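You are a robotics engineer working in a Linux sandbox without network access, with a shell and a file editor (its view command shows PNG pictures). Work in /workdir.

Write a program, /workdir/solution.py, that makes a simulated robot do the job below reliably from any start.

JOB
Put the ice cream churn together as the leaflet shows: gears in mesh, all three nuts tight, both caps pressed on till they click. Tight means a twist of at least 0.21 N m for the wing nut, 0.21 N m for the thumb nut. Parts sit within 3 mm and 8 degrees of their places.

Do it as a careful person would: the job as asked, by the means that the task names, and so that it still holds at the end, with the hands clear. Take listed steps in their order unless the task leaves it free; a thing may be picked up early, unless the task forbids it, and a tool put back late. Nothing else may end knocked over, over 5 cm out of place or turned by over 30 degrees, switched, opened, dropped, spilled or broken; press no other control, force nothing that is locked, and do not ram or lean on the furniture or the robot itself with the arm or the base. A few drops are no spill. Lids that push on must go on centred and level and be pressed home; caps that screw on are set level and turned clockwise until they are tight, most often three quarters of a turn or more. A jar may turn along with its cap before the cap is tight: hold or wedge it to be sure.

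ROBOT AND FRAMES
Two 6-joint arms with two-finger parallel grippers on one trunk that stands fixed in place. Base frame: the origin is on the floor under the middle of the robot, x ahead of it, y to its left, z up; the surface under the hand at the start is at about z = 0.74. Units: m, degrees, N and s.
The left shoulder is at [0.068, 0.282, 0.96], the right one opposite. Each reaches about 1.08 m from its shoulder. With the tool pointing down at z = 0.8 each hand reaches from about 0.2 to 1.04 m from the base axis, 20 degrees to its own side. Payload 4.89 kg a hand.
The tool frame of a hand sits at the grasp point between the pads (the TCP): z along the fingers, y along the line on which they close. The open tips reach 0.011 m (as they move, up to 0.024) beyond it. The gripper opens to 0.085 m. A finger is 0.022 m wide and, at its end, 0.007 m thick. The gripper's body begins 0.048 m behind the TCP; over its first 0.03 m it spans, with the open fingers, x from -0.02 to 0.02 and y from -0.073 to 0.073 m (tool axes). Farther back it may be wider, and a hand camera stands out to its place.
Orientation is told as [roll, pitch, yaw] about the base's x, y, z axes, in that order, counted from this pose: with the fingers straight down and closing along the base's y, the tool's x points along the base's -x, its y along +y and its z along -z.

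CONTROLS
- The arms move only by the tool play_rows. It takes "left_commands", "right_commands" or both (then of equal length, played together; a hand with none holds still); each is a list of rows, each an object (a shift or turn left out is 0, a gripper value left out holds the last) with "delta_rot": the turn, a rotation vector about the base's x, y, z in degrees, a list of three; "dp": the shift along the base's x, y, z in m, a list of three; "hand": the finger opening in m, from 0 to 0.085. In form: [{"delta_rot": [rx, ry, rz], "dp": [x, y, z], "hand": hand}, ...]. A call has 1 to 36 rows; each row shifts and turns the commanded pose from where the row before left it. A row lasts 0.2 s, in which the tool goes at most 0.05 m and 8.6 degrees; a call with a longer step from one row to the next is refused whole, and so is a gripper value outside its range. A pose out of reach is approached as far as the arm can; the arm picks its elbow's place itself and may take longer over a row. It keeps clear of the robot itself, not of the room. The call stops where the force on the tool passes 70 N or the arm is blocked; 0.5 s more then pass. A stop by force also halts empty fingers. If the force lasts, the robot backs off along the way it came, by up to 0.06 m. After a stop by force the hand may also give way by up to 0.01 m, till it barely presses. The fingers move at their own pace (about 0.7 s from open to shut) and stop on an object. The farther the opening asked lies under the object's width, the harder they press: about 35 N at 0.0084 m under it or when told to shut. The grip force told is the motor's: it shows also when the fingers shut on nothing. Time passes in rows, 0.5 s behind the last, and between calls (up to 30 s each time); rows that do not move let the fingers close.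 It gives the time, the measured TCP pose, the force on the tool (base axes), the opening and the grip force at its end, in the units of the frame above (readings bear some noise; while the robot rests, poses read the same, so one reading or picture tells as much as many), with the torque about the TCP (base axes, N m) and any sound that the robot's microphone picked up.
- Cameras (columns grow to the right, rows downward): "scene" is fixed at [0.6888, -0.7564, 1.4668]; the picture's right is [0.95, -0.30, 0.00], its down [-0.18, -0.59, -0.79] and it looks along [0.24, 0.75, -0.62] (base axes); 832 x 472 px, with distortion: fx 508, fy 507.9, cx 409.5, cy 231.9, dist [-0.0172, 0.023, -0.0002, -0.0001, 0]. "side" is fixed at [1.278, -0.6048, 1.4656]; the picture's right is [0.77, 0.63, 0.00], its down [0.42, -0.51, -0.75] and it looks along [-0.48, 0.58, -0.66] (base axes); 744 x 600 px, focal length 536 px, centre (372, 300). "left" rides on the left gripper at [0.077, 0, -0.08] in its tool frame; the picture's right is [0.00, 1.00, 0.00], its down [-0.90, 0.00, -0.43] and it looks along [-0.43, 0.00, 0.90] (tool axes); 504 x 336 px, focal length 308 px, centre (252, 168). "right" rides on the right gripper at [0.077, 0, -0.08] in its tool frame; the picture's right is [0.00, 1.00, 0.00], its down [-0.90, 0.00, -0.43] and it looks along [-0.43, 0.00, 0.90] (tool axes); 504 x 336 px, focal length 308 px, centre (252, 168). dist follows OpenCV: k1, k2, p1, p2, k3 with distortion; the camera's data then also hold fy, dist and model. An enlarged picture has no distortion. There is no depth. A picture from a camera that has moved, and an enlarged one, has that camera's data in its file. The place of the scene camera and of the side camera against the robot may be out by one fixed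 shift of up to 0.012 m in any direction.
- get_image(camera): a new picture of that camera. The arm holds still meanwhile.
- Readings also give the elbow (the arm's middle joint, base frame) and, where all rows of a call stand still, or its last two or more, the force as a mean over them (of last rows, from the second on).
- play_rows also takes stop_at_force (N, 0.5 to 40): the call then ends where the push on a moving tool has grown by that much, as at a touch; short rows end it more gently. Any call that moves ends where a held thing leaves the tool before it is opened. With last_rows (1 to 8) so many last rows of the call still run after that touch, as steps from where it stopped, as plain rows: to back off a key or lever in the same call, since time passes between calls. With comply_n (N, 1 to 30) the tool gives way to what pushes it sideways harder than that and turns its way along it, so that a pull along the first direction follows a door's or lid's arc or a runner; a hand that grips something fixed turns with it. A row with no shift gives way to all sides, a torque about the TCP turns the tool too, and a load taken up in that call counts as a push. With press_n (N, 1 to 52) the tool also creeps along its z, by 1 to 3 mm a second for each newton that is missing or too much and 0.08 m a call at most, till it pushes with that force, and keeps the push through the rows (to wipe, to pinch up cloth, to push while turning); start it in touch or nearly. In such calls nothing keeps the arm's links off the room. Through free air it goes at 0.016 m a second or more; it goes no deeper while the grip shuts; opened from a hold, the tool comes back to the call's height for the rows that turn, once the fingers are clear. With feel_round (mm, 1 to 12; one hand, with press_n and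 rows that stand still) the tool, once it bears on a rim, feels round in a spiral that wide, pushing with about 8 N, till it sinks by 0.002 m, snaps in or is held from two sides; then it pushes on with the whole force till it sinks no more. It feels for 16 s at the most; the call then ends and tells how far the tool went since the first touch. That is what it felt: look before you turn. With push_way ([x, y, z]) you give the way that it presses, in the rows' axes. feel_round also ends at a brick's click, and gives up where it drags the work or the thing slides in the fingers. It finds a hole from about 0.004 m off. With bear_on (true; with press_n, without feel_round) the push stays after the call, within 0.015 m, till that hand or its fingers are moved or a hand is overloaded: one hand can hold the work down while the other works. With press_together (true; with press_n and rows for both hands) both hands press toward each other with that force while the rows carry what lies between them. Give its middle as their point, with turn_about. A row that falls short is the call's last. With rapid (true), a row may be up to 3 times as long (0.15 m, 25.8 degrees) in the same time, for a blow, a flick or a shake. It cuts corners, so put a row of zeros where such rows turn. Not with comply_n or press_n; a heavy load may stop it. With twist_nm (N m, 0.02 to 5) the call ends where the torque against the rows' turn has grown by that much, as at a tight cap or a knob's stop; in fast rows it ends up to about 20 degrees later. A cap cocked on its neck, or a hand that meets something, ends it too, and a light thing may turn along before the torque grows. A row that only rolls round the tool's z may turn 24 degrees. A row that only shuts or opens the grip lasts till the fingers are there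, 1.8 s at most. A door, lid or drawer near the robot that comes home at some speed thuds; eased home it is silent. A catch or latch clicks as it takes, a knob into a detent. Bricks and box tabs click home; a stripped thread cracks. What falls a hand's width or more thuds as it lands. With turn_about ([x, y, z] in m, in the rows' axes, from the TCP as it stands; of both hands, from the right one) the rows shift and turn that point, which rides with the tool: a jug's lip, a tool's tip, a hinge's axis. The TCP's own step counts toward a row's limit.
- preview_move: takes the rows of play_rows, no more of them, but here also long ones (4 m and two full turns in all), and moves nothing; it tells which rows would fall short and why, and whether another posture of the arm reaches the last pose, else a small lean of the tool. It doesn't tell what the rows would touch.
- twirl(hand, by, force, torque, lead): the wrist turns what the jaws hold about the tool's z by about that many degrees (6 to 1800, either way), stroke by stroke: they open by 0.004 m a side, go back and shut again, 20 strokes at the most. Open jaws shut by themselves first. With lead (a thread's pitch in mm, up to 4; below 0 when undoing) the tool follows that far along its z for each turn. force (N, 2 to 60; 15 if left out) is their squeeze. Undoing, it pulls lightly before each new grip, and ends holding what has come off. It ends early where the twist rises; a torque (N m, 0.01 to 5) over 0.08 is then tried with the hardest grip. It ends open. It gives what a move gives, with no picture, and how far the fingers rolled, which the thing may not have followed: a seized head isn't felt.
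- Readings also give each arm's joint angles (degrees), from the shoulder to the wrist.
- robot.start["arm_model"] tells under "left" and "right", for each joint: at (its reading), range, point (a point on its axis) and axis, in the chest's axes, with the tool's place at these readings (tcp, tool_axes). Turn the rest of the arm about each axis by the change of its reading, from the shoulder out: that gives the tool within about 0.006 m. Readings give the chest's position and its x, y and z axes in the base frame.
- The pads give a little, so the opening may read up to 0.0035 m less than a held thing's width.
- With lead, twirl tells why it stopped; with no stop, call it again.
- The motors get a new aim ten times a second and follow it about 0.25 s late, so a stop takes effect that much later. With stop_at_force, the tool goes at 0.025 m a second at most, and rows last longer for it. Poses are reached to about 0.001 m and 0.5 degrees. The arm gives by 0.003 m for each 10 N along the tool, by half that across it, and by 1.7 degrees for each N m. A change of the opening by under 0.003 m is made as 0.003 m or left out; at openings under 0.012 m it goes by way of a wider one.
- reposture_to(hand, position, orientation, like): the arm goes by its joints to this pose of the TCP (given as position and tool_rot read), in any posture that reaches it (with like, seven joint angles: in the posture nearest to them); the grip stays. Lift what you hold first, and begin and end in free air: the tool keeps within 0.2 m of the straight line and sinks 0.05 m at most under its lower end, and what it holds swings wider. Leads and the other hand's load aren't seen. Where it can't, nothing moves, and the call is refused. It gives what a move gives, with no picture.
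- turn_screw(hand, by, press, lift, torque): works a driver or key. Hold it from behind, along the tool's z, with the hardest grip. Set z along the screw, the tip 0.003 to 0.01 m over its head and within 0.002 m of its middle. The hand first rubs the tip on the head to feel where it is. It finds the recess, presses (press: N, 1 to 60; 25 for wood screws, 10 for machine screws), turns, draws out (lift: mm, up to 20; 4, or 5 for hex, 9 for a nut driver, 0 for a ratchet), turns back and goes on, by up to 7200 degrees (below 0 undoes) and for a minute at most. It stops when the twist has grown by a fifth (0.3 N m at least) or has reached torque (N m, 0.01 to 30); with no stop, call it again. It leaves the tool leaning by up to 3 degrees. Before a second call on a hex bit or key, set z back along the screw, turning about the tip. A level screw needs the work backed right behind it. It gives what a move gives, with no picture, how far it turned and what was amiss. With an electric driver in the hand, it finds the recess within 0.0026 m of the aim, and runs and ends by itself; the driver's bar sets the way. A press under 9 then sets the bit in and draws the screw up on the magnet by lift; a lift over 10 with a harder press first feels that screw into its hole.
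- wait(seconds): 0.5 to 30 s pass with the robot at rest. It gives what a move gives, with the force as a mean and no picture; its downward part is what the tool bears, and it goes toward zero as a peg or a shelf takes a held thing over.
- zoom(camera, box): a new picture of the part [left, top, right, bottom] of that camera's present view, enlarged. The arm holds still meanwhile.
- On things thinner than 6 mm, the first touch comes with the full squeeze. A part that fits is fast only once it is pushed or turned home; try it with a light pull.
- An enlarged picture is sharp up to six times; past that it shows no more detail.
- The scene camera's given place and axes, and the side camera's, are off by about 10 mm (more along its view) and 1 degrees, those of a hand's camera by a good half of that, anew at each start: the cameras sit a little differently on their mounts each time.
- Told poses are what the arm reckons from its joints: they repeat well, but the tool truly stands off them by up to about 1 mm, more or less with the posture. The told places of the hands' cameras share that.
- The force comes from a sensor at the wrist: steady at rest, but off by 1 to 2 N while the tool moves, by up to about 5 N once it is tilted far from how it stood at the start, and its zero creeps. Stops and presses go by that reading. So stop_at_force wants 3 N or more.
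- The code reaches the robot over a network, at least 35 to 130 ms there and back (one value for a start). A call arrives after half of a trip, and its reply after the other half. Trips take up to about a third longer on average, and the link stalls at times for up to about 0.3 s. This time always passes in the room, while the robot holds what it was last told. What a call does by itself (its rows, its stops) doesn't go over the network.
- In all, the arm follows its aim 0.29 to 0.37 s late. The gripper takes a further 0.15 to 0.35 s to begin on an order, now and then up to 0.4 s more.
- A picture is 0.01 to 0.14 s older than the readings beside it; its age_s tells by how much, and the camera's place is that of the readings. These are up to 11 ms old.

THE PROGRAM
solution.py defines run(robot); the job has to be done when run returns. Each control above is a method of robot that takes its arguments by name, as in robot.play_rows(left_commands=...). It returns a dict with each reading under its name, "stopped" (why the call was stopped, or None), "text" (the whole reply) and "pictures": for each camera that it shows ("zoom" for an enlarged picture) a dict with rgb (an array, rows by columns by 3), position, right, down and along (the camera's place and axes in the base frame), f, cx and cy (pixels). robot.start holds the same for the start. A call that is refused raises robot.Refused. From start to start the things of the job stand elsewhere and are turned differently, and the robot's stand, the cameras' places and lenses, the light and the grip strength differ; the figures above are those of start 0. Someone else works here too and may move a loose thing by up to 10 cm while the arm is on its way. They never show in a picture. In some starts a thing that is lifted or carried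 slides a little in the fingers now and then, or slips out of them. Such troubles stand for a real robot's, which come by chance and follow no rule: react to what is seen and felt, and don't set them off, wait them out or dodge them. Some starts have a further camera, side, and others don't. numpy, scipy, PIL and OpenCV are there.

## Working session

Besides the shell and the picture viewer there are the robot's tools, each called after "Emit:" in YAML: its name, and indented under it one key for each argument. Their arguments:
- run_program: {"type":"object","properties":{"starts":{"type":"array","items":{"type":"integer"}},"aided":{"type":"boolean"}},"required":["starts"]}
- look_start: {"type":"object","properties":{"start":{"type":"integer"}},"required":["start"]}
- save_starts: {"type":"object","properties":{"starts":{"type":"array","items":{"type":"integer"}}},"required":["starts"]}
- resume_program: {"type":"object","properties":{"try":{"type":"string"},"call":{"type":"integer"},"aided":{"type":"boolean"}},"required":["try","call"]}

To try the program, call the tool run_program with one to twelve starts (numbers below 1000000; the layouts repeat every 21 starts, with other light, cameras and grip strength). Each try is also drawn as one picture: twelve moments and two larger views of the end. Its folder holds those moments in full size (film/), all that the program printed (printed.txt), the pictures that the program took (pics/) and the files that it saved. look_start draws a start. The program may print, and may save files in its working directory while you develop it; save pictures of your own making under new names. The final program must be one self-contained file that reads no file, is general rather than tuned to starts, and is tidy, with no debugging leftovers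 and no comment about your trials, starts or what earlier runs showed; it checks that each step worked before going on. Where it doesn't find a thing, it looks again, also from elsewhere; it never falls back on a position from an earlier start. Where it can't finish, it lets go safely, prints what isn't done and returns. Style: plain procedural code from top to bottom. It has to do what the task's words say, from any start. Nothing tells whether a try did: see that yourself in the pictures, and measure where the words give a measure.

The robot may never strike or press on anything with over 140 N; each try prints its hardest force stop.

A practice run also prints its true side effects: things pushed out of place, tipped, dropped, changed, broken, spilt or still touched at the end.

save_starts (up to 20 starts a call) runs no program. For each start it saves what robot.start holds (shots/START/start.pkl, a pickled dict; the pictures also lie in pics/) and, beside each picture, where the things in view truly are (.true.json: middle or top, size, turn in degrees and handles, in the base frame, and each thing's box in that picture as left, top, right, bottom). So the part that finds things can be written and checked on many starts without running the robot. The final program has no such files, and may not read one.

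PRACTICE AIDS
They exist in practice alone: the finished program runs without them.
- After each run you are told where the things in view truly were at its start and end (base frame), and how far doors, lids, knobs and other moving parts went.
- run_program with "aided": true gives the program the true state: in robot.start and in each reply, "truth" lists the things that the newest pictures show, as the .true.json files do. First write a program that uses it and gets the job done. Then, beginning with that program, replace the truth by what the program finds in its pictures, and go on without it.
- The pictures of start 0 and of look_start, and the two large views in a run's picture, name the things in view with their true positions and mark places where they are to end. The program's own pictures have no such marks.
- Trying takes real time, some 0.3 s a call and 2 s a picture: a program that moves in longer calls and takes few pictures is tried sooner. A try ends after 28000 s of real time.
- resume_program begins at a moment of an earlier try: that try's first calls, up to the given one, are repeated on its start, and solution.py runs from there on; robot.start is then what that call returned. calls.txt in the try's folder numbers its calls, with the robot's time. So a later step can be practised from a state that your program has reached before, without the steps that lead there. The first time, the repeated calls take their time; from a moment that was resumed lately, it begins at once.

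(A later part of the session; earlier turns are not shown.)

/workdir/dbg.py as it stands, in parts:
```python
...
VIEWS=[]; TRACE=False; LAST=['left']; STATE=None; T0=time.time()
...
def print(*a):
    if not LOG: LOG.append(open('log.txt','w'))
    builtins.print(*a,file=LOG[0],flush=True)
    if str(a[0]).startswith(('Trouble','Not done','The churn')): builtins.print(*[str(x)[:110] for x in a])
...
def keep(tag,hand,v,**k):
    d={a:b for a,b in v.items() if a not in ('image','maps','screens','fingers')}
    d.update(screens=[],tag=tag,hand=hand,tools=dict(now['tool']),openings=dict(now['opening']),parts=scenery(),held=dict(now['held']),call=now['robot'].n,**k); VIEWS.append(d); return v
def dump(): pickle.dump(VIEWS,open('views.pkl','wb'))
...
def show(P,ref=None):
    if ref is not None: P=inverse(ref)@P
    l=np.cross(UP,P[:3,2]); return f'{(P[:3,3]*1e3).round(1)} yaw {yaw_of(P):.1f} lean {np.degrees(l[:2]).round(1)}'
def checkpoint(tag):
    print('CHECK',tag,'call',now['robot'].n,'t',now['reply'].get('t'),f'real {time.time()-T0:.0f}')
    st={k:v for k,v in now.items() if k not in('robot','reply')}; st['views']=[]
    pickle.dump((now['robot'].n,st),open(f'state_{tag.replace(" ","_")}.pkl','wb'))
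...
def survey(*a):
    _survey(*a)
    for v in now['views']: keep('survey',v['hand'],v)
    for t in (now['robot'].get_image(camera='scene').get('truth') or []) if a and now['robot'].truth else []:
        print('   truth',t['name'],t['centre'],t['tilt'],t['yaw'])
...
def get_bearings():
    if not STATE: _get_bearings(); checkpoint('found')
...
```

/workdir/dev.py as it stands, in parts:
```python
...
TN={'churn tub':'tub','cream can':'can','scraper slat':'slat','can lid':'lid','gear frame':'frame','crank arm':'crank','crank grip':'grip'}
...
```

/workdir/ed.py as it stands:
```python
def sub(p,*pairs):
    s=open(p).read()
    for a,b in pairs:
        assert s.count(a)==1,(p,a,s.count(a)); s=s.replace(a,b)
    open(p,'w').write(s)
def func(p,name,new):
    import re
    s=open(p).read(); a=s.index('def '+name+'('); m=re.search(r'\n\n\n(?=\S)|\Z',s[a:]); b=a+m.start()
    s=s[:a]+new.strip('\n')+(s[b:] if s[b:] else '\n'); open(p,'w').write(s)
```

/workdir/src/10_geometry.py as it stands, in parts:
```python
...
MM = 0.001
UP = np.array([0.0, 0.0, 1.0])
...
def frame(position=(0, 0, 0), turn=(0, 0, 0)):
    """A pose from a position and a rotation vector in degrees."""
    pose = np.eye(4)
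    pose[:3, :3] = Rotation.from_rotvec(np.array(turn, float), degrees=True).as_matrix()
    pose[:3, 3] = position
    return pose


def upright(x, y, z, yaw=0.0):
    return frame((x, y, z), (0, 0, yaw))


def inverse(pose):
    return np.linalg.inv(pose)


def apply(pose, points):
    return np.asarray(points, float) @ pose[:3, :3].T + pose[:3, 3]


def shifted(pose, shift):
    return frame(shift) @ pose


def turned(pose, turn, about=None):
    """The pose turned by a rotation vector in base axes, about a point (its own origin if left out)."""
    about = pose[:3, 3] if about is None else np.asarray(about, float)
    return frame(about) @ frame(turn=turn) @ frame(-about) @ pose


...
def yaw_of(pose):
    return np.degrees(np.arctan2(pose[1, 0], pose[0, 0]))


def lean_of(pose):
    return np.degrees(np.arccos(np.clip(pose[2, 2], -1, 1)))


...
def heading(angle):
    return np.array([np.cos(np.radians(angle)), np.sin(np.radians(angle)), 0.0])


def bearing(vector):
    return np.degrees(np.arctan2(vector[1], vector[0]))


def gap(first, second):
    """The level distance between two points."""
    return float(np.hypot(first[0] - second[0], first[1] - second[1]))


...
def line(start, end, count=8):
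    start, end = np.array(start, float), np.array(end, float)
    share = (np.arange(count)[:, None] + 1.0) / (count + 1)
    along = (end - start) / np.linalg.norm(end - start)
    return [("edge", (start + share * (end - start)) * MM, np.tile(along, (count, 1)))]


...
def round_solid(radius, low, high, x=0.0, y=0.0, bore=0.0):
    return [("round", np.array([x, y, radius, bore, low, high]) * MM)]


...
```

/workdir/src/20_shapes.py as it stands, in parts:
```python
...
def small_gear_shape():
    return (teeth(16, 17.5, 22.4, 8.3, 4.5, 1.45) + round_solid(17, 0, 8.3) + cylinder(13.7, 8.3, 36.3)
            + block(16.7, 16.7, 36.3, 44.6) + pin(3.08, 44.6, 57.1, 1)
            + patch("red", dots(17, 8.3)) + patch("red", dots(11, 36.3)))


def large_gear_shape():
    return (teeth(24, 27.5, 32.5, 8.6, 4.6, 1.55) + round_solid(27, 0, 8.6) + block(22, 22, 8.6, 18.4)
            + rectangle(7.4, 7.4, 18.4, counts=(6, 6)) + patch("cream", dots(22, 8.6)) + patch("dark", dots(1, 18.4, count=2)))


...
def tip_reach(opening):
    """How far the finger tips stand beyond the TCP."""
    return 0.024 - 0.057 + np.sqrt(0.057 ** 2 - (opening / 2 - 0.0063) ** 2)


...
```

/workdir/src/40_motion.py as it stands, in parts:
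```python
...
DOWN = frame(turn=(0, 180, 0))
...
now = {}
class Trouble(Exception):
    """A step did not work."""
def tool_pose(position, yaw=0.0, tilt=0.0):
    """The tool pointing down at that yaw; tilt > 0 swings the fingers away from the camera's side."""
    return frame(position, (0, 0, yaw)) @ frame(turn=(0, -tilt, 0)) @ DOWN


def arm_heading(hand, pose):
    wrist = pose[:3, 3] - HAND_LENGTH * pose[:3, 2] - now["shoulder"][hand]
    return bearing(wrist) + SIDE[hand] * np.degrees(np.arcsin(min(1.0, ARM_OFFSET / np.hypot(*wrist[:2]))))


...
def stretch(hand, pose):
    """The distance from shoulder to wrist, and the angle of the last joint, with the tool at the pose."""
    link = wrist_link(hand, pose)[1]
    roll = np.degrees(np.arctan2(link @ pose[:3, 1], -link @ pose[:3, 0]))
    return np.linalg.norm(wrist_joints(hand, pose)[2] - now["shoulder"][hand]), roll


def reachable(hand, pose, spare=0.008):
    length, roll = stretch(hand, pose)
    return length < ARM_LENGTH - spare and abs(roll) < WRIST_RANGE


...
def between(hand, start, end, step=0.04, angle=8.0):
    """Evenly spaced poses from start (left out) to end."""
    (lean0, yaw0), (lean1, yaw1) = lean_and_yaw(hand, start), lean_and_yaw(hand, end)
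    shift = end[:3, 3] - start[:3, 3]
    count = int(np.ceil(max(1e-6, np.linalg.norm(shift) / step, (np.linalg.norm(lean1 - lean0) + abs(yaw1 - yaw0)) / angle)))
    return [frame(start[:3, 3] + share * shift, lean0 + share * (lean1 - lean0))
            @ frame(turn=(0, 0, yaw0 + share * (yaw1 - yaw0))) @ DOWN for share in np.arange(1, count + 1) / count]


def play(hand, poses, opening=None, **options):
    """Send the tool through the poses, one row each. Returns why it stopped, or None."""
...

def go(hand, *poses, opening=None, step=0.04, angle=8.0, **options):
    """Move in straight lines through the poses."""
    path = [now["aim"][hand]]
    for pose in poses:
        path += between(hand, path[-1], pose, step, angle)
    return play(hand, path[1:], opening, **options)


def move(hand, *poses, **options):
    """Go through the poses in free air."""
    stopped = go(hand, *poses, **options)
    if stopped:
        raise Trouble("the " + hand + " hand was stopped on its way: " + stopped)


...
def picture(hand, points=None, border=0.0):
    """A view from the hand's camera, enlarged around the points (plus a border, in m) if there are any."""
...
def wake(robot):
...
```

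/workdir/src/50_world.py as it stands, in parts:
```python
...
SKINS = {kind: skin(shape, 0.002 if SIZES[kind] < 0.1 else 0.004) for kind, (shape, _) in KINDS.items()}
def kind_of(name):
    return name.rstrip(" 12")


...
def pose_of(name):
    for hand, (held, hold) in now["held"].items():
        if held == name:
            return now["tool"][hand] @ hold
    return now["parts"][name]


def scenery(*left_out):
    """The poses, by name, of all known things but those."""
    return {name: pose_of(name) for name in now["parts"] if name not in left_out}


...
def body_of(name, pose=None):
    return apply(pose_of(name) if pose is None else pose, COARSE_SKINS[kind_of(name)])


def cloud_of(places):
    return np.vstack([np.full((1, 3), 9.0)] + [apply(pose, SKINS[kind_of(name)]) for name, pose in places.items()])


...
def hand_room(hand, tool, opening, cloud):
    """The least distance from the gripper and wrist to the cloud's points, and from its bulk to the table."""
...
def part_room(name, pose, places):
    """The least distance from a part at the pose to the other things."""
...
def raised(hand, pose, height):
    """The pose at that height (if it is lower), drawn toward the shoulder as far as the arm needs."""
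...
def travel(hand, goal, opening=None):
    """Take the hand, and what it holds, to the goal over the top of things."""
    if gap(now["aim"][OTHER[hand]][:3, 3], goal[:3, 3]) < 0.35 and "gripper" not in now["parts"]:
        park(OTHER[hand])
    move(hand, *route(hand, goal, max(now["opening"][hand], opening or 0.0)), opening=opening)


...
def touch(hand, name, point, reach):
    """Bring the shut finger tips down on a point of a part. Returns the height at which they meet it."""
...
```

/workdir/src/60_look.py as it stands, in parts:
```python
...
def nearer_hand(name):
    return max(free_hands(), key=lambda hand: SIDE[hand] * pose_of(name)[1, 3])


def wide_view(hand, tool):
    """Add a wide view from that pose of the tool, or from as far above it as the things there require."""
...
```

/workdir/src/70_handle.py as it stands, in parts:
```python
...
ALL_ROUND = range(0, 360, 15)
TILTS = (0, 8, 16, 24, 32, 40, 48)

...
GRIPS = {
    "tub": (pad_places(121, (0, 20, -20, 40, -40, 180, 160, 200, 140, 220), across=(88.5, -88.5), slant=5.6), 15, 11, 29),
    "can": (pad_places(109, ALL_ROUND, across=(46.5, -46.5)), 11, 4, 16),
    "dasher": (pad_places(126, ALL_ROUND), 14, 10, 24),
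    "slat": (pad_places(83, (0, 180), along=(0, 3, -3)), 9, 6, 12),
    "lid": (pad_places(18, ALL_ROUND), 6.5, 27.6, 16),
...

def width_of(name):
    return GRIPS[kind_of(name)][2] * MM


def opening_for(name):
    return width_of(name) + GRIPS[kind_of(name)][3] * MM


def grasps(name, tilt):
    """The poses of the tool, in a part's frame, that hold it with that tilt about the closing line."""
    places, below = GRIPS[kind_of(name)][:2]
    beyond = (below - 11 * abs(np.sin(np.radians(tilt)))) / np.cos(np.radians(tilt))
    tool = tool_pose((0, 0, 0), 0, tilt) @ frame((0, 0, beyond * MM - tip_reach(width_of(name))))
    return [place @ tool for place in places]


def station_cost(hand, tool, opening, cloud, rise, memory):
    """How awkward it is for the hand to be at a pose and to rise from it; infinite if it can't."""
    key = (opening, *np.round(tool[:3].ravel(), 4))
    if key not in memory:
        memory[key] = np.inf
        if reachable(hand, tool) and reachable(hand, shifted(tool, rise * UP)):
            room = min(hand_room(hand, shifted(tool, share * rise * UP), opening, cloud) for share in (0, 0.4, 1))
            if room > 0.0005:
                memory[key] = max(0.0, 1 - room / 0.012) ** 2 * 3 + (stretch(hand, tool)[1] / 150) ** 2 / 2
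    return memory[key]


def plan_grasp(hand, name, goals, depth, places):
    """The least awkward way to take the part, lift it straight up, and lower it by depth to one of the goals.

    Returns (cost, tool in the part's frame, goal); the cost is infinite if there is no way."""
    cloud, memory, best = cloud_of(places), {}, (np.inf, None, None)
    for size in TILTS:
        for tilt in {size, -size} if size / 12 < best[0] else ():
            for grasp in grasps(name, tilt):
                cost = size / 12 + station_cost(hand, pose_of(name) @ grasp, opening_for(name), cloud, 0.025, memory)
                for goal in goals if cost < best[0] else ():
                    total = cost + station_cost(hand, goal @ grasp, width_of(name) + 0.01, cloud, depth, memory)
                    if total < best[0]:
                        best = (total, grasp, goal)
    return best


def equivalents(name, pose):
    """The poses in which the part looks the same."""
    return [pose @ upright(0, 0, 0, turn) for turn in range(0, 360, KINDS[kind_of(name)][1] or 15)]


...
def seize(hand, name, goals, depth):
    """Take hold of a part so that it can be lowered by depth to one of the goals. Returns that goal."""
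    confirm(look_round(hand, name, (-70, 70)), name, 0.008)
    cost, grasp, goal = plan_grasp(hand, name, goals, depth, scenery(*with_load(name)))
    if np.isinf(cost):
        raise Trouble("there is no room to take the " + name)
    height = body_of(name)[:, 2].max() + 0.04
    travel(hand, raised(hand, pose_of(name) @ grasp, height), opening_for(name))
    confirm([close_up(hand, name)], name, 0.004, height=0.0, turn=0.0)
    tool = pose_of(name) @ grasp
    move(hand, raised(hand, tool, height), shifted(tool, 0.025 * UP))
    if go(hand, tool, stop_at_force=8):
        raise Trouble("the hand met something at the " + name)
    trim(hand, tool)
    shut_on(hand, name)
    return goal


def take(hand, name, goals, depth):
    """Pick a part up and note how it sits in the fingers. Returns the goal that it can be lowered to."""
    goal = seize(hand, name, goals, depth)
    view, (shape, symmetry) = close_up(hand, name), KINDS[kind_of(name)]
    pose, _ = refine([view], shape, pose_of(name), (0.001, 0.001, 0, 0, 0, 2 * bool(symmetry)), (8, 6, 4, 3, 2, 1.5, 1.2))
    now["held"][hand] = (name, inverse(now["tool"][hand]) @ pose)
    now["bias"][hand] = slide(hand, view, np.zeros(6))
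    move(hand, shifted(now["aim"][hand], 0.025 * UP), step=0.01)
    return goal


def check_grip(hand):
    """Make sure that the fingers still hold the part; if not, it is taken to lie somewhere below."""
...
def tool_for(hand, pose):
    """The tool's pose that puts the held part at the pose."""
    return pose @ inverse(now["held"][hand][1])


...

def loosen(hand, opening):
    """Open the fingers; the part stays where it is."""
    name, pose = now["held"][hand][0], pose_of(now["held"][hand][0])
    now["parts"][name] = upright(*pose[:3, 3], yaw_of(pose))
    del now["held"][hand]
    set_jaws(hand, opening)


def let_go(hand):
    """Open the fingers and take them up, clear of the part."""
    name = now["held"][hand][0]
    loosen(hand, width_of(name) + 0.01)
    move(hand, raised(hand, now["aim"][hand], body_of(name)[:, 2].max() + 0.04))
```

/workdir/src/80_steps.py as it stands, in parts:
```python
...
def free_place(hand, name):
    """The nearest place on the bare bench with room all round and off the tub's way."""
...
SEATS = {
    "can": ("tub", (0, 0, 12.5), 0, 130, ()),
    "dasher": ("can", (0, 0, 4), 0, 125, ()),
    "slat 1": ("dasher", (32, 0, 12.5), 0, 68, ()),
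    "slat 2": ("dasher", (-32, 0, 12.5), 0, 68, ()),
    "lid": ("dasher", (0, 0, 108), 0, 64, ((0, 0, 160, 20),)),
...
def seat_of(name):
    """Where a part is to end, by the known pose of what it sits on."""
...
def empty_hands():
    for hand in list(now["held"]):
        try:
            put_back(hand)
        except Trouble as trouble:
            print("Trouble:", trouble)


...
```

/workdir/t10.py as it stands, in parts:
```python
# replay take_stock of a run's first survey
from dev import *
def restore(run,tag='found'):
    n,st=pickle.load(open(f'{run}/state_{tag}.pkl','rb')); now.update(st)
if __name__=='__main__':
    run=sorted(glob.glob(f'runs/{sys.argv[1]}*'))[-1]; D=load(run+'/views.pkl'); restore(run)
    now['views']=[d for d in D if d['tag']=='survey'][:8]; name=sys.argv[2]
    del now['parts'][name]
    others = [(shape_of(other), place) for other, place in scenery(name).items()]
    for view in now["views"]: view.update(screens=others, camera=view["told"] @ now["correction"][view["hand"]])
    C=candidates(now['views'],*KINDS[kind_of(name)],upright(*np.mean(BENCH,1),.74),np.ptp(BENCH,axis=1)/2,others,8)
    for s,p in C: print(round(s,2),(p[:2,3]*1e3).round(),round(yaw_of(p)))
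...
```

View /workdir/v/a.png

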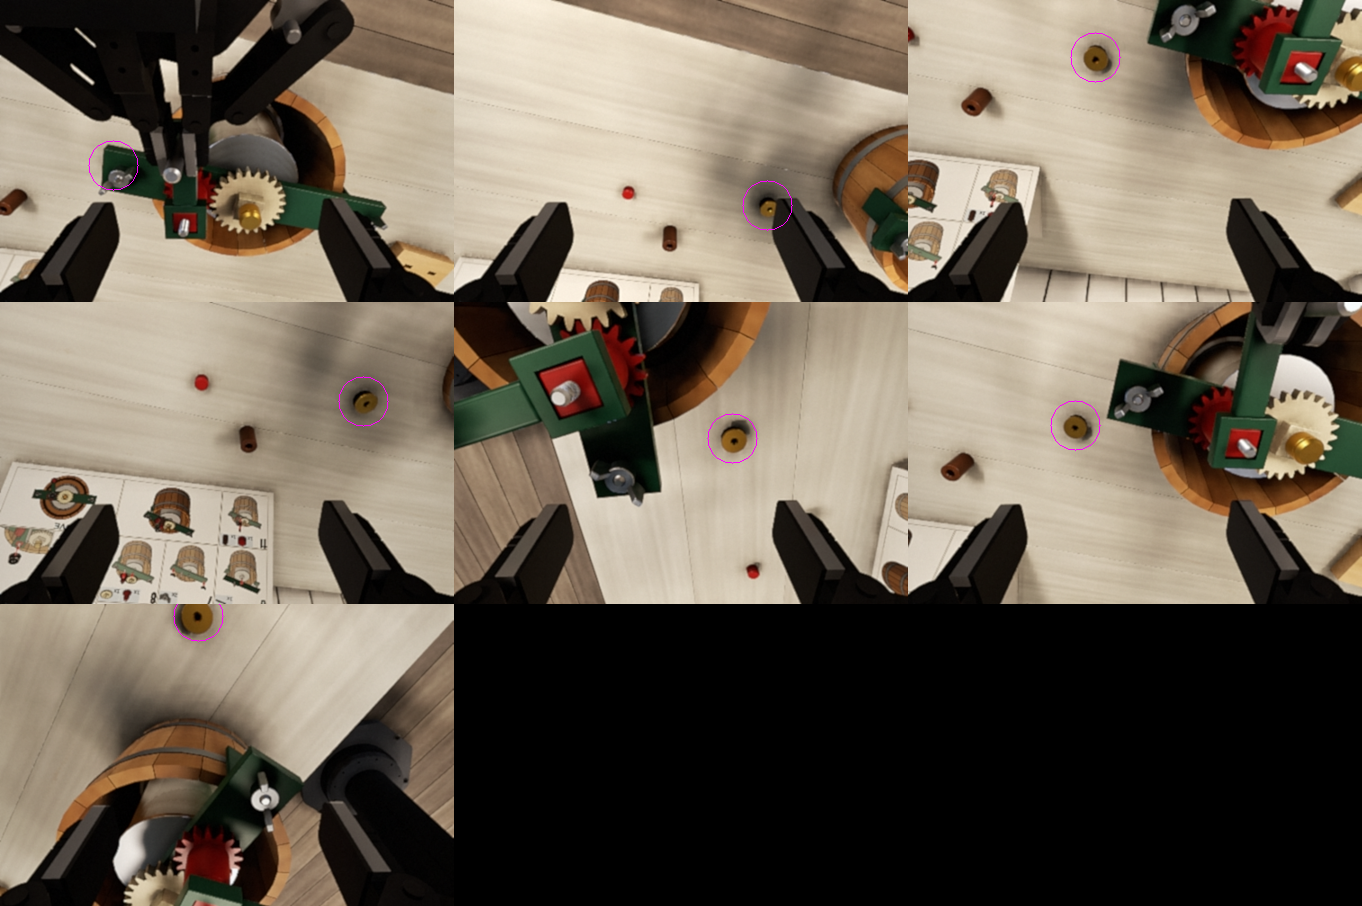

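```bash
cd /workdir && cp -r src src_030
cat > p1.py <<'E'
from ed import *
func('src/50_world.py','route','''
def way_out(hand, pose, opening):
    """The pose, if it is low beside the churn, moved away as far as it takes for the hand to go straight up."""
    if "tub" not in now["parts"] or not 0.1 < gap(pose[:3, 3], pose_of("tub")[:3, 3]) < 0.3:
        return pose
    cloud = cloud_of({name: pose_of(name) for name in now["fitted"]})
    outward = heading(bearing(pose[:3, 3] - pose_of("tub")[:3, 3]))
    heights = np.arange(pose[2, 3] + 0.02, pose_of("tub")[2, 3] + 0.15, 0.02)
    for _ in range(15):
        if all(hand_room(hand, raised(hand, pose, height), opening, cloud) > 0.008 for height in heights):
            break
        pose = shifted(pose, 0.01 * outward)
    return pose


def sagged(steps, free):
    """Way points through every other step, each as low as is free, with gentle slopes between."""
    heights = []
    for tool in steps:
        while free(shifted(tool, -0.015 * UP)):
            tool = shifted(tool, -0.015 * UP)
        heights.append(tool[2, 3])
    points = []
    for i in sorted({*range(0, len(steps), 2), len(steps) - 1}):
        height = np.max(heights - 0.04 * np.maximum(np.abs(np.arange(len(steps)) - i) - 2, 0))
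        points.append(shifted(steps[i], (height - steps[i][2, 3]) * UP))
    return points


def route(hand, goal, opening):
    """Way points to the goal that keep the hand clear of things, and a load as near the bench as they allow."""
    held, hold = now["held"].get(hand, (None, None))
    places = scenery(held)
    cloud = cloud_of(places)

    def free(tool):
        return (hand_room(hand, tool, opening, cloud) > 0.018
                and (not held or part_room(held, tool @ hold, places) > 0.018
                     and body_of(held, tool @ hold)[:, 2].min() > now["table"][hand] + 0.018))

    start, end = (way_out(hand, pose, opening) for pose in (now["aim"][hand], goal))
    for height in np.arange(min(start[2, 3], end[2, 3]), 1.2, 0.02):
        first, last = raised(hand, start, height), raised(hand, end, height)
        steps = [first] + between(hand, first, last, 0.02, 12.0)
        if held:
            bend = shifted(last, 0.55 * (first - last)[:3, 3])
            bend = raised(hand, turned(bend, (0, 0, arm_heading(hand, bend) - arm_heading(hand, last))), 0.0)
            steps = [first] + between(hand, first, bend, 0.022, 8.0) + between(hand, bend, last, 0.022, 8.0)
        if all(map(free, steps)):
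            return [start, *(sagged(steps, free) if held else (first, last)), end, goal]
    raise Trouble("there is no free way for the " + hand + " hand")
''')
sub('src/40_motion.py',('''    count = int(np.ceil(max(1e-6, np.linalg.norm(shift) / step, (np.linalg.norm(lean1 - lean0) + abs(yaw1 - yaw0)) / angle)))
''','''    count = int(np.ceil(max(np.linalg.norm(shift) / step, (np.linalg.norm(lean1 - lean0) + abs(yaw1 - yaw0)) / angle) - 1e-4))
'''),('''@ DOWN for share in np.arange(1, count + 1) / count]''','''@ DOWN for share in np.linspace(0, 1, count + 1)[1:]]'''),
('''    return play(hand, path[1:], opening, **options)''','''    return play(hand, path[1:] or path, opening, **options)'''),
('def go(hand, *poses, opening=None, step=0.04,','def go(hand, *poses, opening=None, step=0.047,'))
sub('src/20_shapes.py',('round_solid(17, 0, 8.3)','round_solid(21.5, 0, 8.3)'),('round_solid(27, 0, 8.6)','round_solid(32, 0, 8.6)'))
sub('src/70_handle.py',('along=(0, 3, -3)','along=(0, 3, -3, 5, -5)'),
('''def width_of(name):
    return GRIPS[kind_of(name)][2] * MM


def opening_for(name):
    return width_of(name) + GRIPS[kind_of(name)][3] * MM
''','''# kind: the points (x, z) at which it is pinched when it has fallen over, and how far to either side of them (mm)
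PINCHES = {
    "can": ([(0, 107)], 46.5), "dasher": ([(0, 100), (0, 126)], 0), "slat": ([(0, 76), (0, 62), (0, 48)], 0),
    "lid": ([(0, 18)], 0), "frame": ([(50, 28)], 0), "wing nut": ([(0, 13)], 0), "large gear": ([(0, 5)], 0),
    "small gear": ([(0, 27)], 0), "crank": ([(66, 30)], 0), "shaft cap": ([(0, 8)], 0), "grip cap": ([(0, 8)], 0),
    "thumb nut": ([(0, 9)], 0), "grip": ([(0, 24)], 0),
}
STEEPEST = 66


def fallen(name):
    return lean_of(now["parts"][name]) > 25


def grip_of(name):
    """A part's entry in GRIPS; for a fallen part one with the closing line level, about which it can be turned up."""
    if not fallen(name):
        return GRIPS[kind_of(name)]
    pose, (points, aside) = now["parts"][name], PINCHES[kind_of(name)]
    hinge = pose[:3, 0] if lean_of(pose) > 155 else np.cross(UP, pose[:3, 2])
    body, places = apply(pose, SKINS[kind_of(name)]), []
    for x, z in points:
        middle = apply(pose, np.array([x, 0, z]) * MM)
        middle[2] = max(middle[2], body[:, 2].min() + 0.0085)
        places += [upright(*middle, bearing(hinge) + turn) @ frame((0, side * MM, 0))
                   for turn in (90, -90) for side in {aside, -aside}]
    local = apply(inverse(places[0]), body)
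    width = np.ptp(local[(np.hypot(local[:, 0], local[:, 2]) < 0.0085) & (np.abs(local[:, 1]) < 0.04), 1])
    return [inverse(pose) @ place for place in places], 7, width / MM, 14


def width_of(name):
    return grip_of(name)[2] * MM


def opening_for(name):
    return width_of(name) + grip_of(name)[3] * MM
'''))
func('src/70_handle.py','grasps','''
def grasps(name, tilt):
    """The poses of the tool, in a part's frame, that hold it with that tilt about the closing line."""
    places, below, width, _ = grip_of(name)
    tool = tool_pose((0, 0, 0), 0, tilt) @ frame((0, 0, 0.007 - tip_reach(width * MM)))
    lowest = apply(tool, [(x, 0, tip_reach(width * MM)) for x in (0.011, -0.011)])[:, 2].min()
    return [place @ shifted(tool, (-below * MM - lowest) * UP) for place in places]


def slant_of(tool):
    """How far (degrees) the tool points off straight down."""
    return 180 - lean_of(tool)


def way_in(name, tool):
    """The shift, back along the fingers, from a grasp to well above the part."""
    return tool[:3, 2] * (body_of(name)[:, 2].max() + 0.04 - tool[2, 3]) / tool[2, 2]
''')
func('src/70_handle.py','station_cost','''
def station_cost(hand, tool, opening, cloud, ways, memory):
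    """How awkward it is for the hand to be at a pose and to leave it by each of the shifts; infinite if it can't."""
    key = (opening, *np.round(tool[:3].ravel(), 4))
    if key not in memory:
        memory[key] = np.inf
        tools = [tool] + [shifted(tool, share * way) for way in ways for share in (0.4, 1)]
        if slant_of(tool) < STEEPEST and reachable(hand, tool) and reachable(hand, tools[2]):
            room = min(hand_room(hand, other, opening, cloud) for other in tools)
            if room > 0.0005:
                memory[key] = (max(0.0, 1 - room / 0.012) ** 2 * 3 + (stretch(hand, tool)[1] / 150) ** 2 / 2
                               + slant_of(tool) / 24 + (slant_of(tool) / 50) ** 4)
    return memory[key]
''')
func('src/70_handle.py','plan_grasp','''
def plan_grasp(hand, name, goals, depth, places):
    """The least awkward way to take the part, lift it straight up, and lower it by depth to one of the goals.

    Returns (cost, tool in the part's frame, goal); the cost is infinite if there is no way."""
    cloud, memory, best = cloud_of(places), {}, (np.inf, None, None)
    wide, narrow = opening_for(name), width_of(name) + 0.01
    for tilt in TILTS:
        for grasp in grasps(name, tilt):
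            tool, slants = pose_of(name) @ grasp, [slant_of(goal @ grasp) for goal in goals]
            if min(slants) < STEEPEST and (slant_of(tool) + min(slants)) / 24 < best[0]:
                cost = station_cost(hand, tool, wide, cloud, (0.025 * UP, way_in(name, tool)), memory)
                for goal in goals if cost + min(slants) / 24 < best[0] else ():
                    total = cost + station_cost(hand, goal @ grasp, narrow, cloud, [depth * UP], memory)
                    best = min(best, (total, grasp, goal), key=lambda entry: entry[0])
    return best
''')
sub('src/70_handle.py',('TILTS = (0, 8, 16, 24, 32, 40, 48)','TILTS = sorted(range(-56, 57, 8), key=abs)'),
('''    height = body_of(name)[:, 2].max() + 0.04
    travel(hand, raised(hand, pose_of(name) @ grasp, height), opening_for(name))
''','''    way = way_in(name, pose_of(name) @ grasp)
    travel(hand, raised(hand, shifted(pose_of(name) @ grasp, way), 0.0), opening_for(name))
'''),
('''    move(hand, raised(hand, tool, height), shifted(tool, 0.025 * UP))
    if go(hand, tool, stop_at_force=8):
        raise Trouble("the hand met something at the " + name)
''','''    move(hand, raised(hand, shifted(tool, way), 0.0), shifted(tool, -0.025 * tool[:3, 2]))
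    if go(hand, tool, stop_at_force=8):
        if np.linalg.norm((now["tool"][hand] - tool)[:3, 3]) > 0.003:
            move(hand, raised(hand, shifted(tool, way), 0.0))
            raise Trouble("the hand met something at the " + name)
        tool = shifted(tool, (now["tool"][hand][2, 3] + 0.001 - tool[2, 3]) * UP)
'''),
('''    move(hand, shifted(now["aim"][hand], 0.025 * UP), step=0.01)
''','''    move(hand, shifted(now["aim"][hand], 0.025 * UP), step=0.01)
    check_grip(hand)
'''),
('''def loosen(hand, opening):''','''def put_down(hand, goal):
    """Lower the held part onto the bench at the goal, until it or the fingers touch."""
    travel(hand, tool_for(hand, shifted(goal, 0.03 * UP)))
    check_grip(hand)
    go(hand, tool_for(hand, shifted(goal, -0.01 * UP)), stop_at_force=4)
    move(hand, shifted(now["tool"][hand], 0.0005 * UP))


def loosen(hand, opening):'''),
('''    now["parts"][name] = upright(*pose[:3, 3], yaw_of(pose))
    del now["held"][hand]
''','''    now["parts"][name] = upright(*pose[:3, 3], yaw_of(pose)) if lean_of(pose) < 25 else pose
    del now["held"][hand]
'''))
E
python3 p1.py
cat > e.py <<'E'

def rest_on(name,pose,z): return shifted(pose,(z-body_of(name,pose)[:,2].min())*UP)
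def all_truth():
    return [dict(t,kind=TN.get(t['name'],t['name'])) for t in now['robot'].get_image(camera='scene').get('truth') or []]
def run(robot):
  try:
    wake(robot); get_bearings()
    rng=np.random.default_rng(int(abs(robot.start['left_position'][0])*1e4))
    lean_for=lambda n: rng.choice([90,90,112]) if kind_of(n) in('shaft cap','grip cap','grip','small gear','wing nut','crank') else 112 if n in('thumb nut','large gear') else 90
    names=['grip cap','shaft cap','thumb nut','wing nut 1','wing nut 2','grip','small gear','large gear','crank','slat 1','slat 2','dasher']
    if rng.random()<.5: names.append('can')
    for name in names:
        try:
            hand=nearer_hand(name); place=free_place(hand,name); lean=lean_for(name); high=0.0 if lean==90 and rng.random()<.5 else rng.uniform(.02,.12)
            if name in('slat 2','dasher') and rng.random()<.6: place=shifted(pose_of('stand'),(*rng.uniform(-.06,.0,2),.0)); high=.11 if name!='dasher' else .05
            sides=[(lean,0,0),(-lean,0,0),(0,lean,0),(0,-lean,0)]
            goals=[rest_on(name,upright(*place[:3,3],y)@frame(turn=s),now['table'][hand]+high) for y in range(0,360,30) for s in sides]
            goals=[shifted(g,(place[:3,3]-body_of(name,g).mean(0))*(1,1,0)) for g in goals]
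            print('DROP',name,lean,round(high,3),place[:3,3].round(3))
            goal=take(hand,name,goals,0.03)
            if high: travel(hand,tool_for(hand,goal))
            else: put_down(hand,goal)
            print('  release slant',round(slant_of(now['tool'][hand])),show(pose_of(name)))
            let_go(hand); now['parts'][name]=rest_on(name,now['parts'][name],.74)
        except (Trouble,robot.Refused) as e:
            print('Trouble:',name,e); empty_hands()
    survey(); T=all_truth()
    for t in T: print('   truth',t['name'],t['centre'],t['tilt'],t['yaw'],t['foot_top_z'])
    VIEWS[-1]['truth']=T
    for t in T:
        c=np.array(t['centre'])
        if t['tilt']<5 or c[2]<.7: continue
        try:
            hand='left' if c[1]>0 else 'right'; size=max(t['size'])/2+.02
            off=np.append(rng.uniform(-.05,.05,2),0)
            for turn in(-110,0,110):
                m=c*(1,1,0)+(0,0,.94)+off; wide_view(hand,tool_pose(m,arm_heading(hand,tool_pose(m))+turn)); keep('wide',hand,now['views'].pop(),t=t)
            for turn in(100,0,-100):
                m=c*(1,1,0)+(0,0,.83+size); tool=raised(hand,tool_pose(m,arm_heading(hand,tool_pose(m))+turn),0)
                while hand_room(hand,tool,.085,cloud_of(scenery()))<.02: tool=raised(hand,tool,tool[2,3]+.02)
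                travel(hand,tool,.085); keep('close',hand,picture(hand,[c],size),t=t)
        except (Trouble,robot.Refused) as e: print('Trouble:',t['name'],e)
    checkpoint('end')
  finally: dump()
E
./mk.sh e.py
cat > t12.py <<'E'
# offline: routes and planning on a stored state
from dev import *
from t10 import restore
restore(sys.argv[1],sys.argv[2])
for name in sys.argv[3:]:
    hand=nearer_hand(name); base,_,rests,depth,_=SEATS[name]
    t=time.time(); c,g,goal=plan_grasp(hand,name,equivalents(name,shifted(seat_of(name),rests*MM*UP)),depth*MM,scenery(name)); print(name,'cost',round(c,2),round(slant_of(pose_of(name)@g)),'t',round(time.time()-t,1))
    tool=shifted(pose_of(name)@g,.025*UP); now['aim'][hand]=now['tool'][hand]=tool; now['held'][hand]=(name,inverse(g))
    t=time.time(); R=route(hand,shifted(goal@g,(depth+4)*MM*UP),width_of(name)); path=[tool]
    for p in R: path+=between(hand,path[-1],p,.047)
    print(' rows',len(path),'t',round(time.time()-t,1)); print(' ',' '.join(f'{p[0,3]*1e3:.0f},{p[1,3]*1e3:.0f},{p[2,3]*1e3:.0f}/{stretch(hand,p)[1]:.0f}' for p in path))
    del now['held'][hand]
E
python3 t12.py runs/030_start4 can dasher;python3 t12.py runs/030_start4 dasher "slat 1"; python3 t12.py runs/030_start4 wing_nut_1 "wing nut 2"; python3 t12.py runs/030_start7 wing_nut_2 "large gear" "small gear"
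```

```text
dasher cost 0.02 0 t 0.4
 rows 18 t 0.8
  944,423,916/20 924,423,956/20 904,423,996/21 887,386,996/12 870,348,996/4 854,311,981/-5 846,293,951/-9 837,274,921/-13 821,237,921/-22 812,218,954/-22 804,199,986/-22 795,180,1006/-22 787,161,1026/-22 770,123,1041/-22 753,85,1056/-22 736,47,1056/-22 719,10,1041/-22 719,10,1021/-22
slat 1 cost 1.66 0 t 1.4
 rows 33 t 1.1
  881,405,871/-70 881,405,886/-70 877,395,886/-63 873,385,886/-56 870,375,886/-49 866,365,886/-42 862,355,886/-35 858,345,886/-28 854,335,879/-21 850,325,871/-13 847,315,871/-6 843,305,871/1 839,295,879/8 835,285,886/15 831,275,886/22 828,265,886/29 824,255,886/36 820,245,886/43 816,235,886/50 812,225,886/57 807,210,899/61 801,195,911/64 794,176,951/64 786,157,991/64 772,118,991/64 757,79,1011/64 749,60,1031/64 742,41,1051/64 727,2,1051/64 720,-17,1051/64 720,-17,1014/64 720,-17,976/64 720,-17,939/64
wing nut 2 cost 0.31 0 t 0.1
 rows 14 t 0.8
  836,245,792/57 836,245,807/57 829,226,847/58 823,206,887/58 810,168,902/59 803,148,917/60 797,129,932/60 783,90,947/61 771,52,962/61 758,14,977/61 745,-24,977/61 732,-62,977/61 719,-100,977/61 719,-100,942/61
large gear cost 0.69 8 t 0.2
 rows 14 t 1.0
  950,-188,801/19 930,-193,806/19 915,-178,821/20 899,-163,836/21 883,-148,861/22 867,-133,886/23 851,-118,913/24 836,-103,941/25 807,-76,956/25 792,-62,971/24 778,-48,986/24 749,-20,986/24 720,7,986/24 720,7,969/24
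small gear cost 0.01 0 t 0.4
 rows 14 t 0.8
  916,-277,808/-13 912,-278,813/-13 900,-263,835/-9 887,-247,858/-5 863,-217,858/2 838,-187,858/10 826,-171,890/12 813,-155,923/14 800,-139,950/13 787,-123,978/13 761,-90,993/13 734,-58,993/14 721,-42,993/14 721,-42,978/14
```

Emit:
run_program:
  starts: [12,13,15,16]
  aided: true

```text
start 12: the program crashed; ended at 59 s after 39 calls; force stops 0; side effects: none; picture: runs/031_start12/film.png
truly, at the start (base frame, m): churn tub middle [0.877, 0.004, 0.826], turned -86.0 degrees; cream can middle [0.98, 0.207, 0.799], turned -100.0 degrees; dasher middle [0.989, 0.403, 0.84], turned -65.0 degrees; scraper slat middle [0.924, 0.4, 0.793], turned -65.0 degrees; scraper slat middle [0.945, 0.355, 0.793], turned -65.0 degrees; can lid middle [0.809, 0.254, 0.752], turned -89.0 degrees; gear frame middle [0.699, -0.046, 0.761], turned -86.0 degrees; large gear middle [0.945, -0.19, 0.749], turned -91.0 degrees; small gear middle [0.949, -0.269, 0.768], turned -105.0 degrees; crank arm middle [0.864, -0.24, 0.768], turned -109.0 degrees; crank grip middle [0.948, -0.327, 0.758], turned -78.0 degrees; wing nut middle [0.72, 0.349, 0.75], turned -62.0 degrees; wing nut middle [0.808, 0.444, 0.75], turned -56.0 degrees; shaft cap middle [0.708, -0.203, 0.747], turned -61.0 degrees; thumb nut middle [0.776, -0.201, 0.748], turned -67.0 degrees; grip cap middle [0.688, -0.317, 0.747], turned -99.0 degrees
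truly, at the end (base frame, m): churn tub middle [0.877, 0.004, 0.826], turned -86.0 degrees; cream can middle [0.98, 0.207, 0.799], turned -100.0 degrees; dasher middle [0.989, 0.403, 0.84], turned -65.0 degrees; scraper slat middle [0.924, 0.4, 0.793], turned -65.0 degrees; scraper slat middle [0.945, 0.355, 0.793], turned -65.0 degrees; can lid middle [0.809, 0.254, 0.752], turned -89.0 degrees; gear frame middle [0.73, 0.019, 0.761], turned -85.0 degrees; large gear middle [0.945, -0.19, 0.749], turned -91.0 degrees; small gear middle [0.949, -0.269, 0.768], turned -105.0 degrees; crank arm middle [0.864, -0.24, 0.768], turned -109.0 degrees; crank grip middle [0.948, -0.327, 0.758], turned -78.0 degrees; wing nut middle [0.72, 0.349, 0.75], turned -62.0 degrees; wing nut middle [0.808, 0.444, 0.75], turned -56.0 degrees; shaft cap middle [0.708, -0.203, 0.747], turned -61.0 degrees; thumb nut middle [0.776, -0.201, 0.748], turned -67.0 degrees; grip cap middle [0.688, -0.317, 0.747], turned -99.0 degrees
Traceback (most recent call last):
  File "solution.py", line 1930, in run
    wake(robot); get_bearings()
                 ~~~~~~~~~~~~^^
  File "solution.py", line 1913, in get_bearings
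    if not STATE: _get_bearings(); checkpoint('found')
                  ~~~~~~~~~~~~~^^
  File "solution.py", line 1748, in get_bearings
    calibrate(hand)
    ~~~~~~~~~^^^^^^
  File "solution.py", line 1904, in calibrate
    _calibrate(h); print('  calib',h,show(now['correction'][h]),'table',round(now['table'][h]*1e3,2),'seen',round(now['parts']['frame'][2,3]*1e3,2))
    ~~~~~~~~~~^^^
  File "solution.py", line 1126, in calibrate
    rise = touch(hand, "frame", ends[np.argmax(ends[:, 1] * SIDE[hand])], 0.006) - ends[0, 2]
           ~~~~~^^^^^^^^^^^^^^^^^^^^^^^^^^^^^^^^^^^^^^^^^^^^^^^^^^^^^^^^^^^^^^^^
  File "solution.py", line 998, in touch
    raise Trouble("the " + name + " can't be felt where it should be")
<run_path>.Trouble: the frame can't be felt where it should be

start 13: the program ran to its end; ended at 588 s after 277 calls; force stops 0; side effects: none; picture: runs/031_start13/film.png
truly, at the start (base frame, m): churn tub middle [0.881, -0.003, 0.826], turned -91.0 degrees; cream can middle [0.973, 0.222, 0.799], turned -100.0 degrees; dasher middle [0.929, 0.402, 0.84], turned -85.0 degrees; scraper slat middle [0.867, 0.422, 0.793], turned -85.0 degrees; scraper slat middle [0.872, 0.372, 0.793], turned -85.0 degrees; can lid middle [0.823, 0.241, 0.752], turned -112.0 degrees; gear frame middle [0.7, 0.0, 0.761], turned -92.0 degrees; large gear middle [0.939, -0.205, 0.749], turned -78.0 degrees; small gear middle [0.961, -0.32, 0.768], turned -82.0 degrees; crank arm middle [0.851, -0.236, 0.768], turned -88.0 degrees; crank grip middle [0.798, -0.265, 0.758], turned -87.0 degrees; wing nut middle [0.729, 0.222, 0.75], turned -99.0 degrees; wing nut middle [0.708, 0.365, 0.75], turned -91.0 degrees; shaft cap middle [0.731, -0.239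, 0.747], turned -115.0 degrees; thumb nut middle [0.754, -0.175, 0.748], turned -107.0 degrees; grip cap middle [0.875, -0.307, 0.747], turned -91.0 degrees
truly, at the end (base frame, m): 
Trouble: wing nut 2 the wing nut 2 is not where it was

start 15: the program ran to its end; ended at 609 s after 295 calls; force stops 0; side effects: none; picture: runs/031_start15/film.png
truly, at the start (base frame, m): churn tub middle [0.934, 0.026, 0.826], turned -85.0 degrees; cream can middle [1.007, 0.254, 0.799], turned -93.0 degrees; dasher middle [0.942, 0.39, 0.84], turned -109.0 degrees; scraper slat middle [0.893, 0.432, 0.793], turned -109.0 degrees; scraper slat middle [0.877, 0.385, 0.793], turned -109.0 degrees; can lid middle [0.707, 0.222, 0.752], turned -109.0 degrees; gear frame middle [0.7, -0.001, 0.761], turned -83.0 degrees; large gear middle [0.954, -0.221, 0.749], turned -89.0 degrees; small gear middle [0.964, -0.302, 0.768], turned -63.0 degrees; crank arm middle [0.866, -0.248, 0.768], turned -119.0 degrees; crank grip middle [0.826, -0.364, 0.758], turned -84.0 degrees; wing nut middle [0.825, 0.25, 0.75], turned -95.0 degrees; wing nut middle [0.74, 0.42, 0.75], turned -59.0 degrees; shaft cap middle [0.696, -0.191, 0.747], turned -104.0 degrees; thumb nut middle [0.762, -0.177, 0.748], turned -106.0 degrees; grip cap middle [0.715, -0.271, 0.747], turned -110.0 degrees
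truly, at the end (base frame, m): 
Trouble: wing nut 2 the left hand was stopped on its way: stopped in row 3 (left hand): the held thing left the tool; the commande
Trouble: the wing nut 2 has slipped out of the fingers

start 16: the program ran to its end; ended at 635 s after 292 calls; force stops 0; side effects: none; picture: runs/031_start16/film.png
truly, at the start (base frame, m): churn tub middle [0.932, 0.018, 0.826], turned -100.0 degrees; cream can middle [0.959, 0.235, 0.799], turned -95.0 degrees; dasher middle [0.97, 0.412, 0.84], turned -80.0 degrees; scraper slat middle [0.906, 0.427, 0.793], turned -80.0 degrees; scraper slat middle [0.915, 0.377, 0.793], turned -80.0 degrees; can lid middle [0.723, 0.223, 0.752], turned -95.0 degrees; gear frame middle [0.707, 0.024, 0.761], turned -73.0 degrees; large gear middle [0.949, -0.192, 0.749], turned -72.0 degrees; small gear middle [0.966, -0.297, 0.768], turned -107.0 degrees; crank arm middle [0.86, -0.232, 0.768], turned -73.0 degrees; crank grip middle [0.803, -0.27, 0.758], turned -94.0 degrees; wing nut middle [0.824, 0.306, 0.75], turned -60.0 degrees; wing nut middle [0.76, 0.317, 0.75], turned -75.0 degrees; shaft cap middle [0.728, -0.203, 0.747], turned -97.0 degrees; thumb nut middle [0.776, -0.157, 0.748], turned -96.0 degrees; grip cap middle [0.779, -0.319, 0.747], turned -108.0 degrees
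truly, at the end (base frame, m):
```

```bash
cd /workdir && ls runs | tail -5 && grep -v "spot\|slide\|settle\|TRUTH" runs/031_start15/log.txt | cut -c1-170 | tail -70
```

```text
030_start9
031_start12
031_start13
031_start15
031_start16
  #36 play_ {'stop_at_force': 4} l 58.9 [0.6894, 0.0824, 0.7733] [0.1, 0.0, -0.1] F [-0.3, 0.0, 2.0] T [0.0, 0.0, 0.03] op 0.0 14.1 the force
  calib left [ 1.8 -4.4  6.3] yaw 0.6 lean [-0.3 -0.5] table 739.65 seen 739.07
  #58 play_ {'stop_at_force': 4} r 96.8 [0.7095, -0.0859, 0.774] [0.2, -0.4, 0.0] F [-0.6, 0.1, 1.5] T [-0.02, -0.06, 0.0] op 0.0 18.2 the force
  calib right [-2.8 -0.2  1.2] yaw -0.0 lean [0.4 0.1] table 740.35 seen 739.43
CHECK found call 58 t 96.8 real 183
DROP grip cap 90 0.0 [ 0.735 -0.25   0.74 ]
  #72 took grip cap right tilt 48 roll -66 op 0.0182 N 23.2
  #74 play_ {'stop_at_force': 4} r 169.9 [0.7167, -0.2503, 0.7652] [-0.4, -42.0, 0.0] F [-0.1, 1.8, 2.0] T [-0.13, -0.01, -0.14] op 0.0182 23.8 the force
  release slant 42 [ 743.3 -251.7  752.5] yaw -90.1 lean [ -0.1 -57.3]
DROP shaft cap 112 0.069 [ 0.66 -0.2   0.74]
  #91 took shaft cap right tilt 56 roll 71 op 0.0175 N 24.1
  release slant 56 [ 668.9 -199.8  821.5] yaw 89.9 lean [ -0.1 -53.2]
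DROP thumb nut 112 0.055 [ 0.785 -0.2    0.74 ]
  #108 took thumb nut right tilt 56 roll -52 op 0.0271 N 23.5
  release slant 56 [ 791.5 -199.5  811.3] yaw -89.9 lean [  0.2 -53.2]
DROP wing nut 1 90 0.0 [0.81  0.275 0.74 ]
  #125 took wing nut 1 left tilt 40 roll -104 op 0.0158 N 23.6
  #127 play_ {'stop_at_force': 4} l 277.6 [0.7985, 0.2582, 0.7659] [1.0, 49.7, -118.5] F [0.3, 0.3, 2.4] T [-0.19, 0.15, 0.12] op 0.0158 23.8 the force
  release slant 50 [811.7 281.8 755.5] yaw -148.2 lean [ 49.8 -28.3]
DROP wing nut 2 90 0.047 [0.735 0.425 0.74 ]
  #142 play_ {} l 304.4 [0.7472, 0.4085, 0.7924] [-0.5, 48.1, -59.9] F [1.5, 1.2, 1.1] T [-0.24, 0.08, 0.2] op 0.0 19.3 the held thing left the tool; the commanded pose i
Trouble: wing nut 2 the left hand was stopped on its way: stopped in row 3 (left hand): the held thing left the tool; the commanded pose is now the measured one
Trouble: the wing nut 2 has slipped out of the fingers
DROP grip 90 0.0 [ 0.81 -0.4   0.74]
  #155 took grip right tilt 48 roll -5 op 0.0238 N 24.2
  #157 play_ {'stop_at_force': 4} r 342.0 [0.8222, -0.4199, 0.7653] [-0.2, 41.6, -59.8] F [-0.7, -0.3, 1.9] T [-0.04, -0.2, -0.11] op 0.0238 24.0 the force
  release slant 42 [ 800.6 -383.8  752.6] yaw -86.4 lean [49.5 28.8]
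DROP small gear 112 0.059 [ 0.91 -0.35  0.74]
  #171 took small gear right tilt 48 roll -25 op 0.0281 N 24.0
  release slant 64 [ 909.7 -326.3  825.2] yaw 90.1 lean [53.2  0.1]
DROP large gear 112 0.075 [ 0.91  -0.475  0.74 ]
  #188 took large gear right tilt 48 roll 77 op 0.0221 N 24.0
  release slant 64 [ 917.3 -473.6  848.6] yaw 90.1 lean [  0. -53.]
DROP crank 90 0.0 [ 0.91 -0.25  0.74]
  #203 took crank right tilt 48 roll 120 op 0.03 N 23.9
  #205 play_ {'stop_at_force': 4} r 440.4 [0.9033, -0.2504, 0.7672] [-0.6, -42.1, 0.2] F [0.6, 2.3, 0.8] T [-0.19, 0.1, -0.21] op 0.03 23.3 the force
  release slant 42 [ 929.  -251.7  754.8] yaw -163.6 lean [ -0.  -57.3]
DROP slat 1 90 0.065 [0.785 0.35  0.74 ]
  #222 took slat 1 left tilt 48 roll -69 op 0.0059 N 22.7
  release slant 42 [763.4 311.3 810.3] yaw -28.5 lean [-49.8  28.3]
DROP slat 2 90 0.11 [0.861 0.353 0.74 ]
  #239 took slat 2 left tilt 56 roll -66 op 0.0059 N 22.7
  release slant 35 [860.7 306.7 856.1] yaw 44.7 lean [-57.3   0.1]
  #241 NEWS play_rows ['heard: thud']
DROP dasher 90 0.028 [0.91 0.55 0.74]
  #256 took dasher left tilt 48 roll 23 op 0.0099 N 23.5
  release slant 41 [946.8 489.3 774.4] yaw 30.1 lean [-49.6 -28.7]
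DROP can 90 0.0 [0.76  0.525 0.74 ]
  #273 took can left tilt 48 roll 1 op 0.0063 N 23.7
  #275 play_ {'stop_at_force': 4} l 586.7 [0.7578, 0.6111, 0.8298] [-0.8, 42.4, 59.3] F [0.0, 0.7, -1.5] T [-0.07, -0.07, 0.01] op 0.0056 22.6 the force
  release slant 42 [736.9 482.8 818.7] yaw -51.2 lean [-49.6  28.6]
CHECK end call 295 t 608.4 real 659
```

```bash
cd /workdir && for s in 13 16; do echo == $s; grep "DROP\|   truth\|Trouble\|wing nut 2" runs/031_start$s/log.txt | cut -c1-150; done; cat runs/031_start12/log.txt | cut -c1-200
```

```text
== 13
  spot wing nut 2 0 0.47 [1069, -443, 177]
DROP grip cap 90 0.109 [ 0.885 -0.35   0.74 ]
DROP shaft cap 90 0.089 [ 0.71 -0.25  0.74]
DROP thumb nut 112 0.029 [ 0.735 -0.325  0.74 ]
DROP wing nut 1 112 0.065 [0.71  0.225 0.74 ]
DROP wing nut 2 90 0.103 [ 0.91 -0.45  0.74]
  #128 settle2 wing nut 2 0.26 [1068.1 -434.4  740. ] yaw -170.4 lean [0. 0.] moved [-0.4  8.3  0.2] 12.8
Trouble: wing nut 2 the wing nut 2 is not where it was
DROP grip 90 0.0 [ 0.81 -0.35  0.74]
DROP small gear 112 0.083 [ 0.91 -0.45  0.74]
DROP large gear 112 0.026 [ 0.785 -0.45   0.74 ]
DROP crank 90 0.026 [ 0.885 -0.225  0.74 ]
DROP slat 1 90 0.0 [0.785 0.375 0.74 ]
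DROP slat 2 90 0.11 [0.854 0.367 0.74 ]
DROP dasher 90 0.029 [0.86  0.525 0.74 ]
DROP can 90 0.0 [0.71  0.475 0.74 ]
== 16
  spot wing nut 2 0 0.75 [760, 317, 107]
DROP grip cap 90 0.068 [ 0.785 -0.35   0.74 ]
DROP shaft cap 90 0.0 [ 0.71 -0.2   0.74]
DROP thumb nut 112 0.115 [ 0.71  -0.275  0.74 ]
DROP wing nut 1 112 0.065 [0.835 0.275 0.74 ]
DROP wing nut 2 112 0.054 [0.785 0.35  0.74 ]
  #130 settle2 wing nut 2 0.77 [760.3 317.  740.7] yaw 105.2 lean [0. 0.] moved [-0.   0.   0.5] -1.3
  #132 settle1 wing nut 2 0.77 [759.9 317.3 740.7] yaw 105.2 lean [0. 0.] moved [-0.4  0.3  0. ] 0.0
  #139 slide wing nut 2 0.77 [-0.3  -0.02  0.33] [ 0.   -0.09  0.02] op 0.0161
   TRUTH take wing nut 2 off [ 0.2 -0.5  0. ] tilt 0 yaw -75.0 est [759.8 317.5 740.7] yaw 106.1 lean [ 0. -0.]
  #140 took wing nut 2 left tilt 56 roll -79 op 0.0161 N 36.5
DROP grip 112 0.111 [ 0.785 -0.25   0.74 ]
DROP small gear 112 0.049 [ 0.91 -0.35  0.74]
DROP large gear 112 0.078 [ 0.835 -0.425  0.74 ]
DROP crank 90 0.0 [ 0.885 -0.2    0.74 ]
DROP slat 1 90 0.065 [0.81  0.425 0.74 ]
DROP slat 2 90 0.0 [0.835 0.5   0.74 ]
DROP dasher 90 0.05 [0.914 0.349 0.74 ]
DROP can 90 0.079 [0.685 0.5   0.74 ]
  spot tub 0 0.45 [880, 10, 95]
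  spot frame 0 0.57 [702, -39, -85]
```

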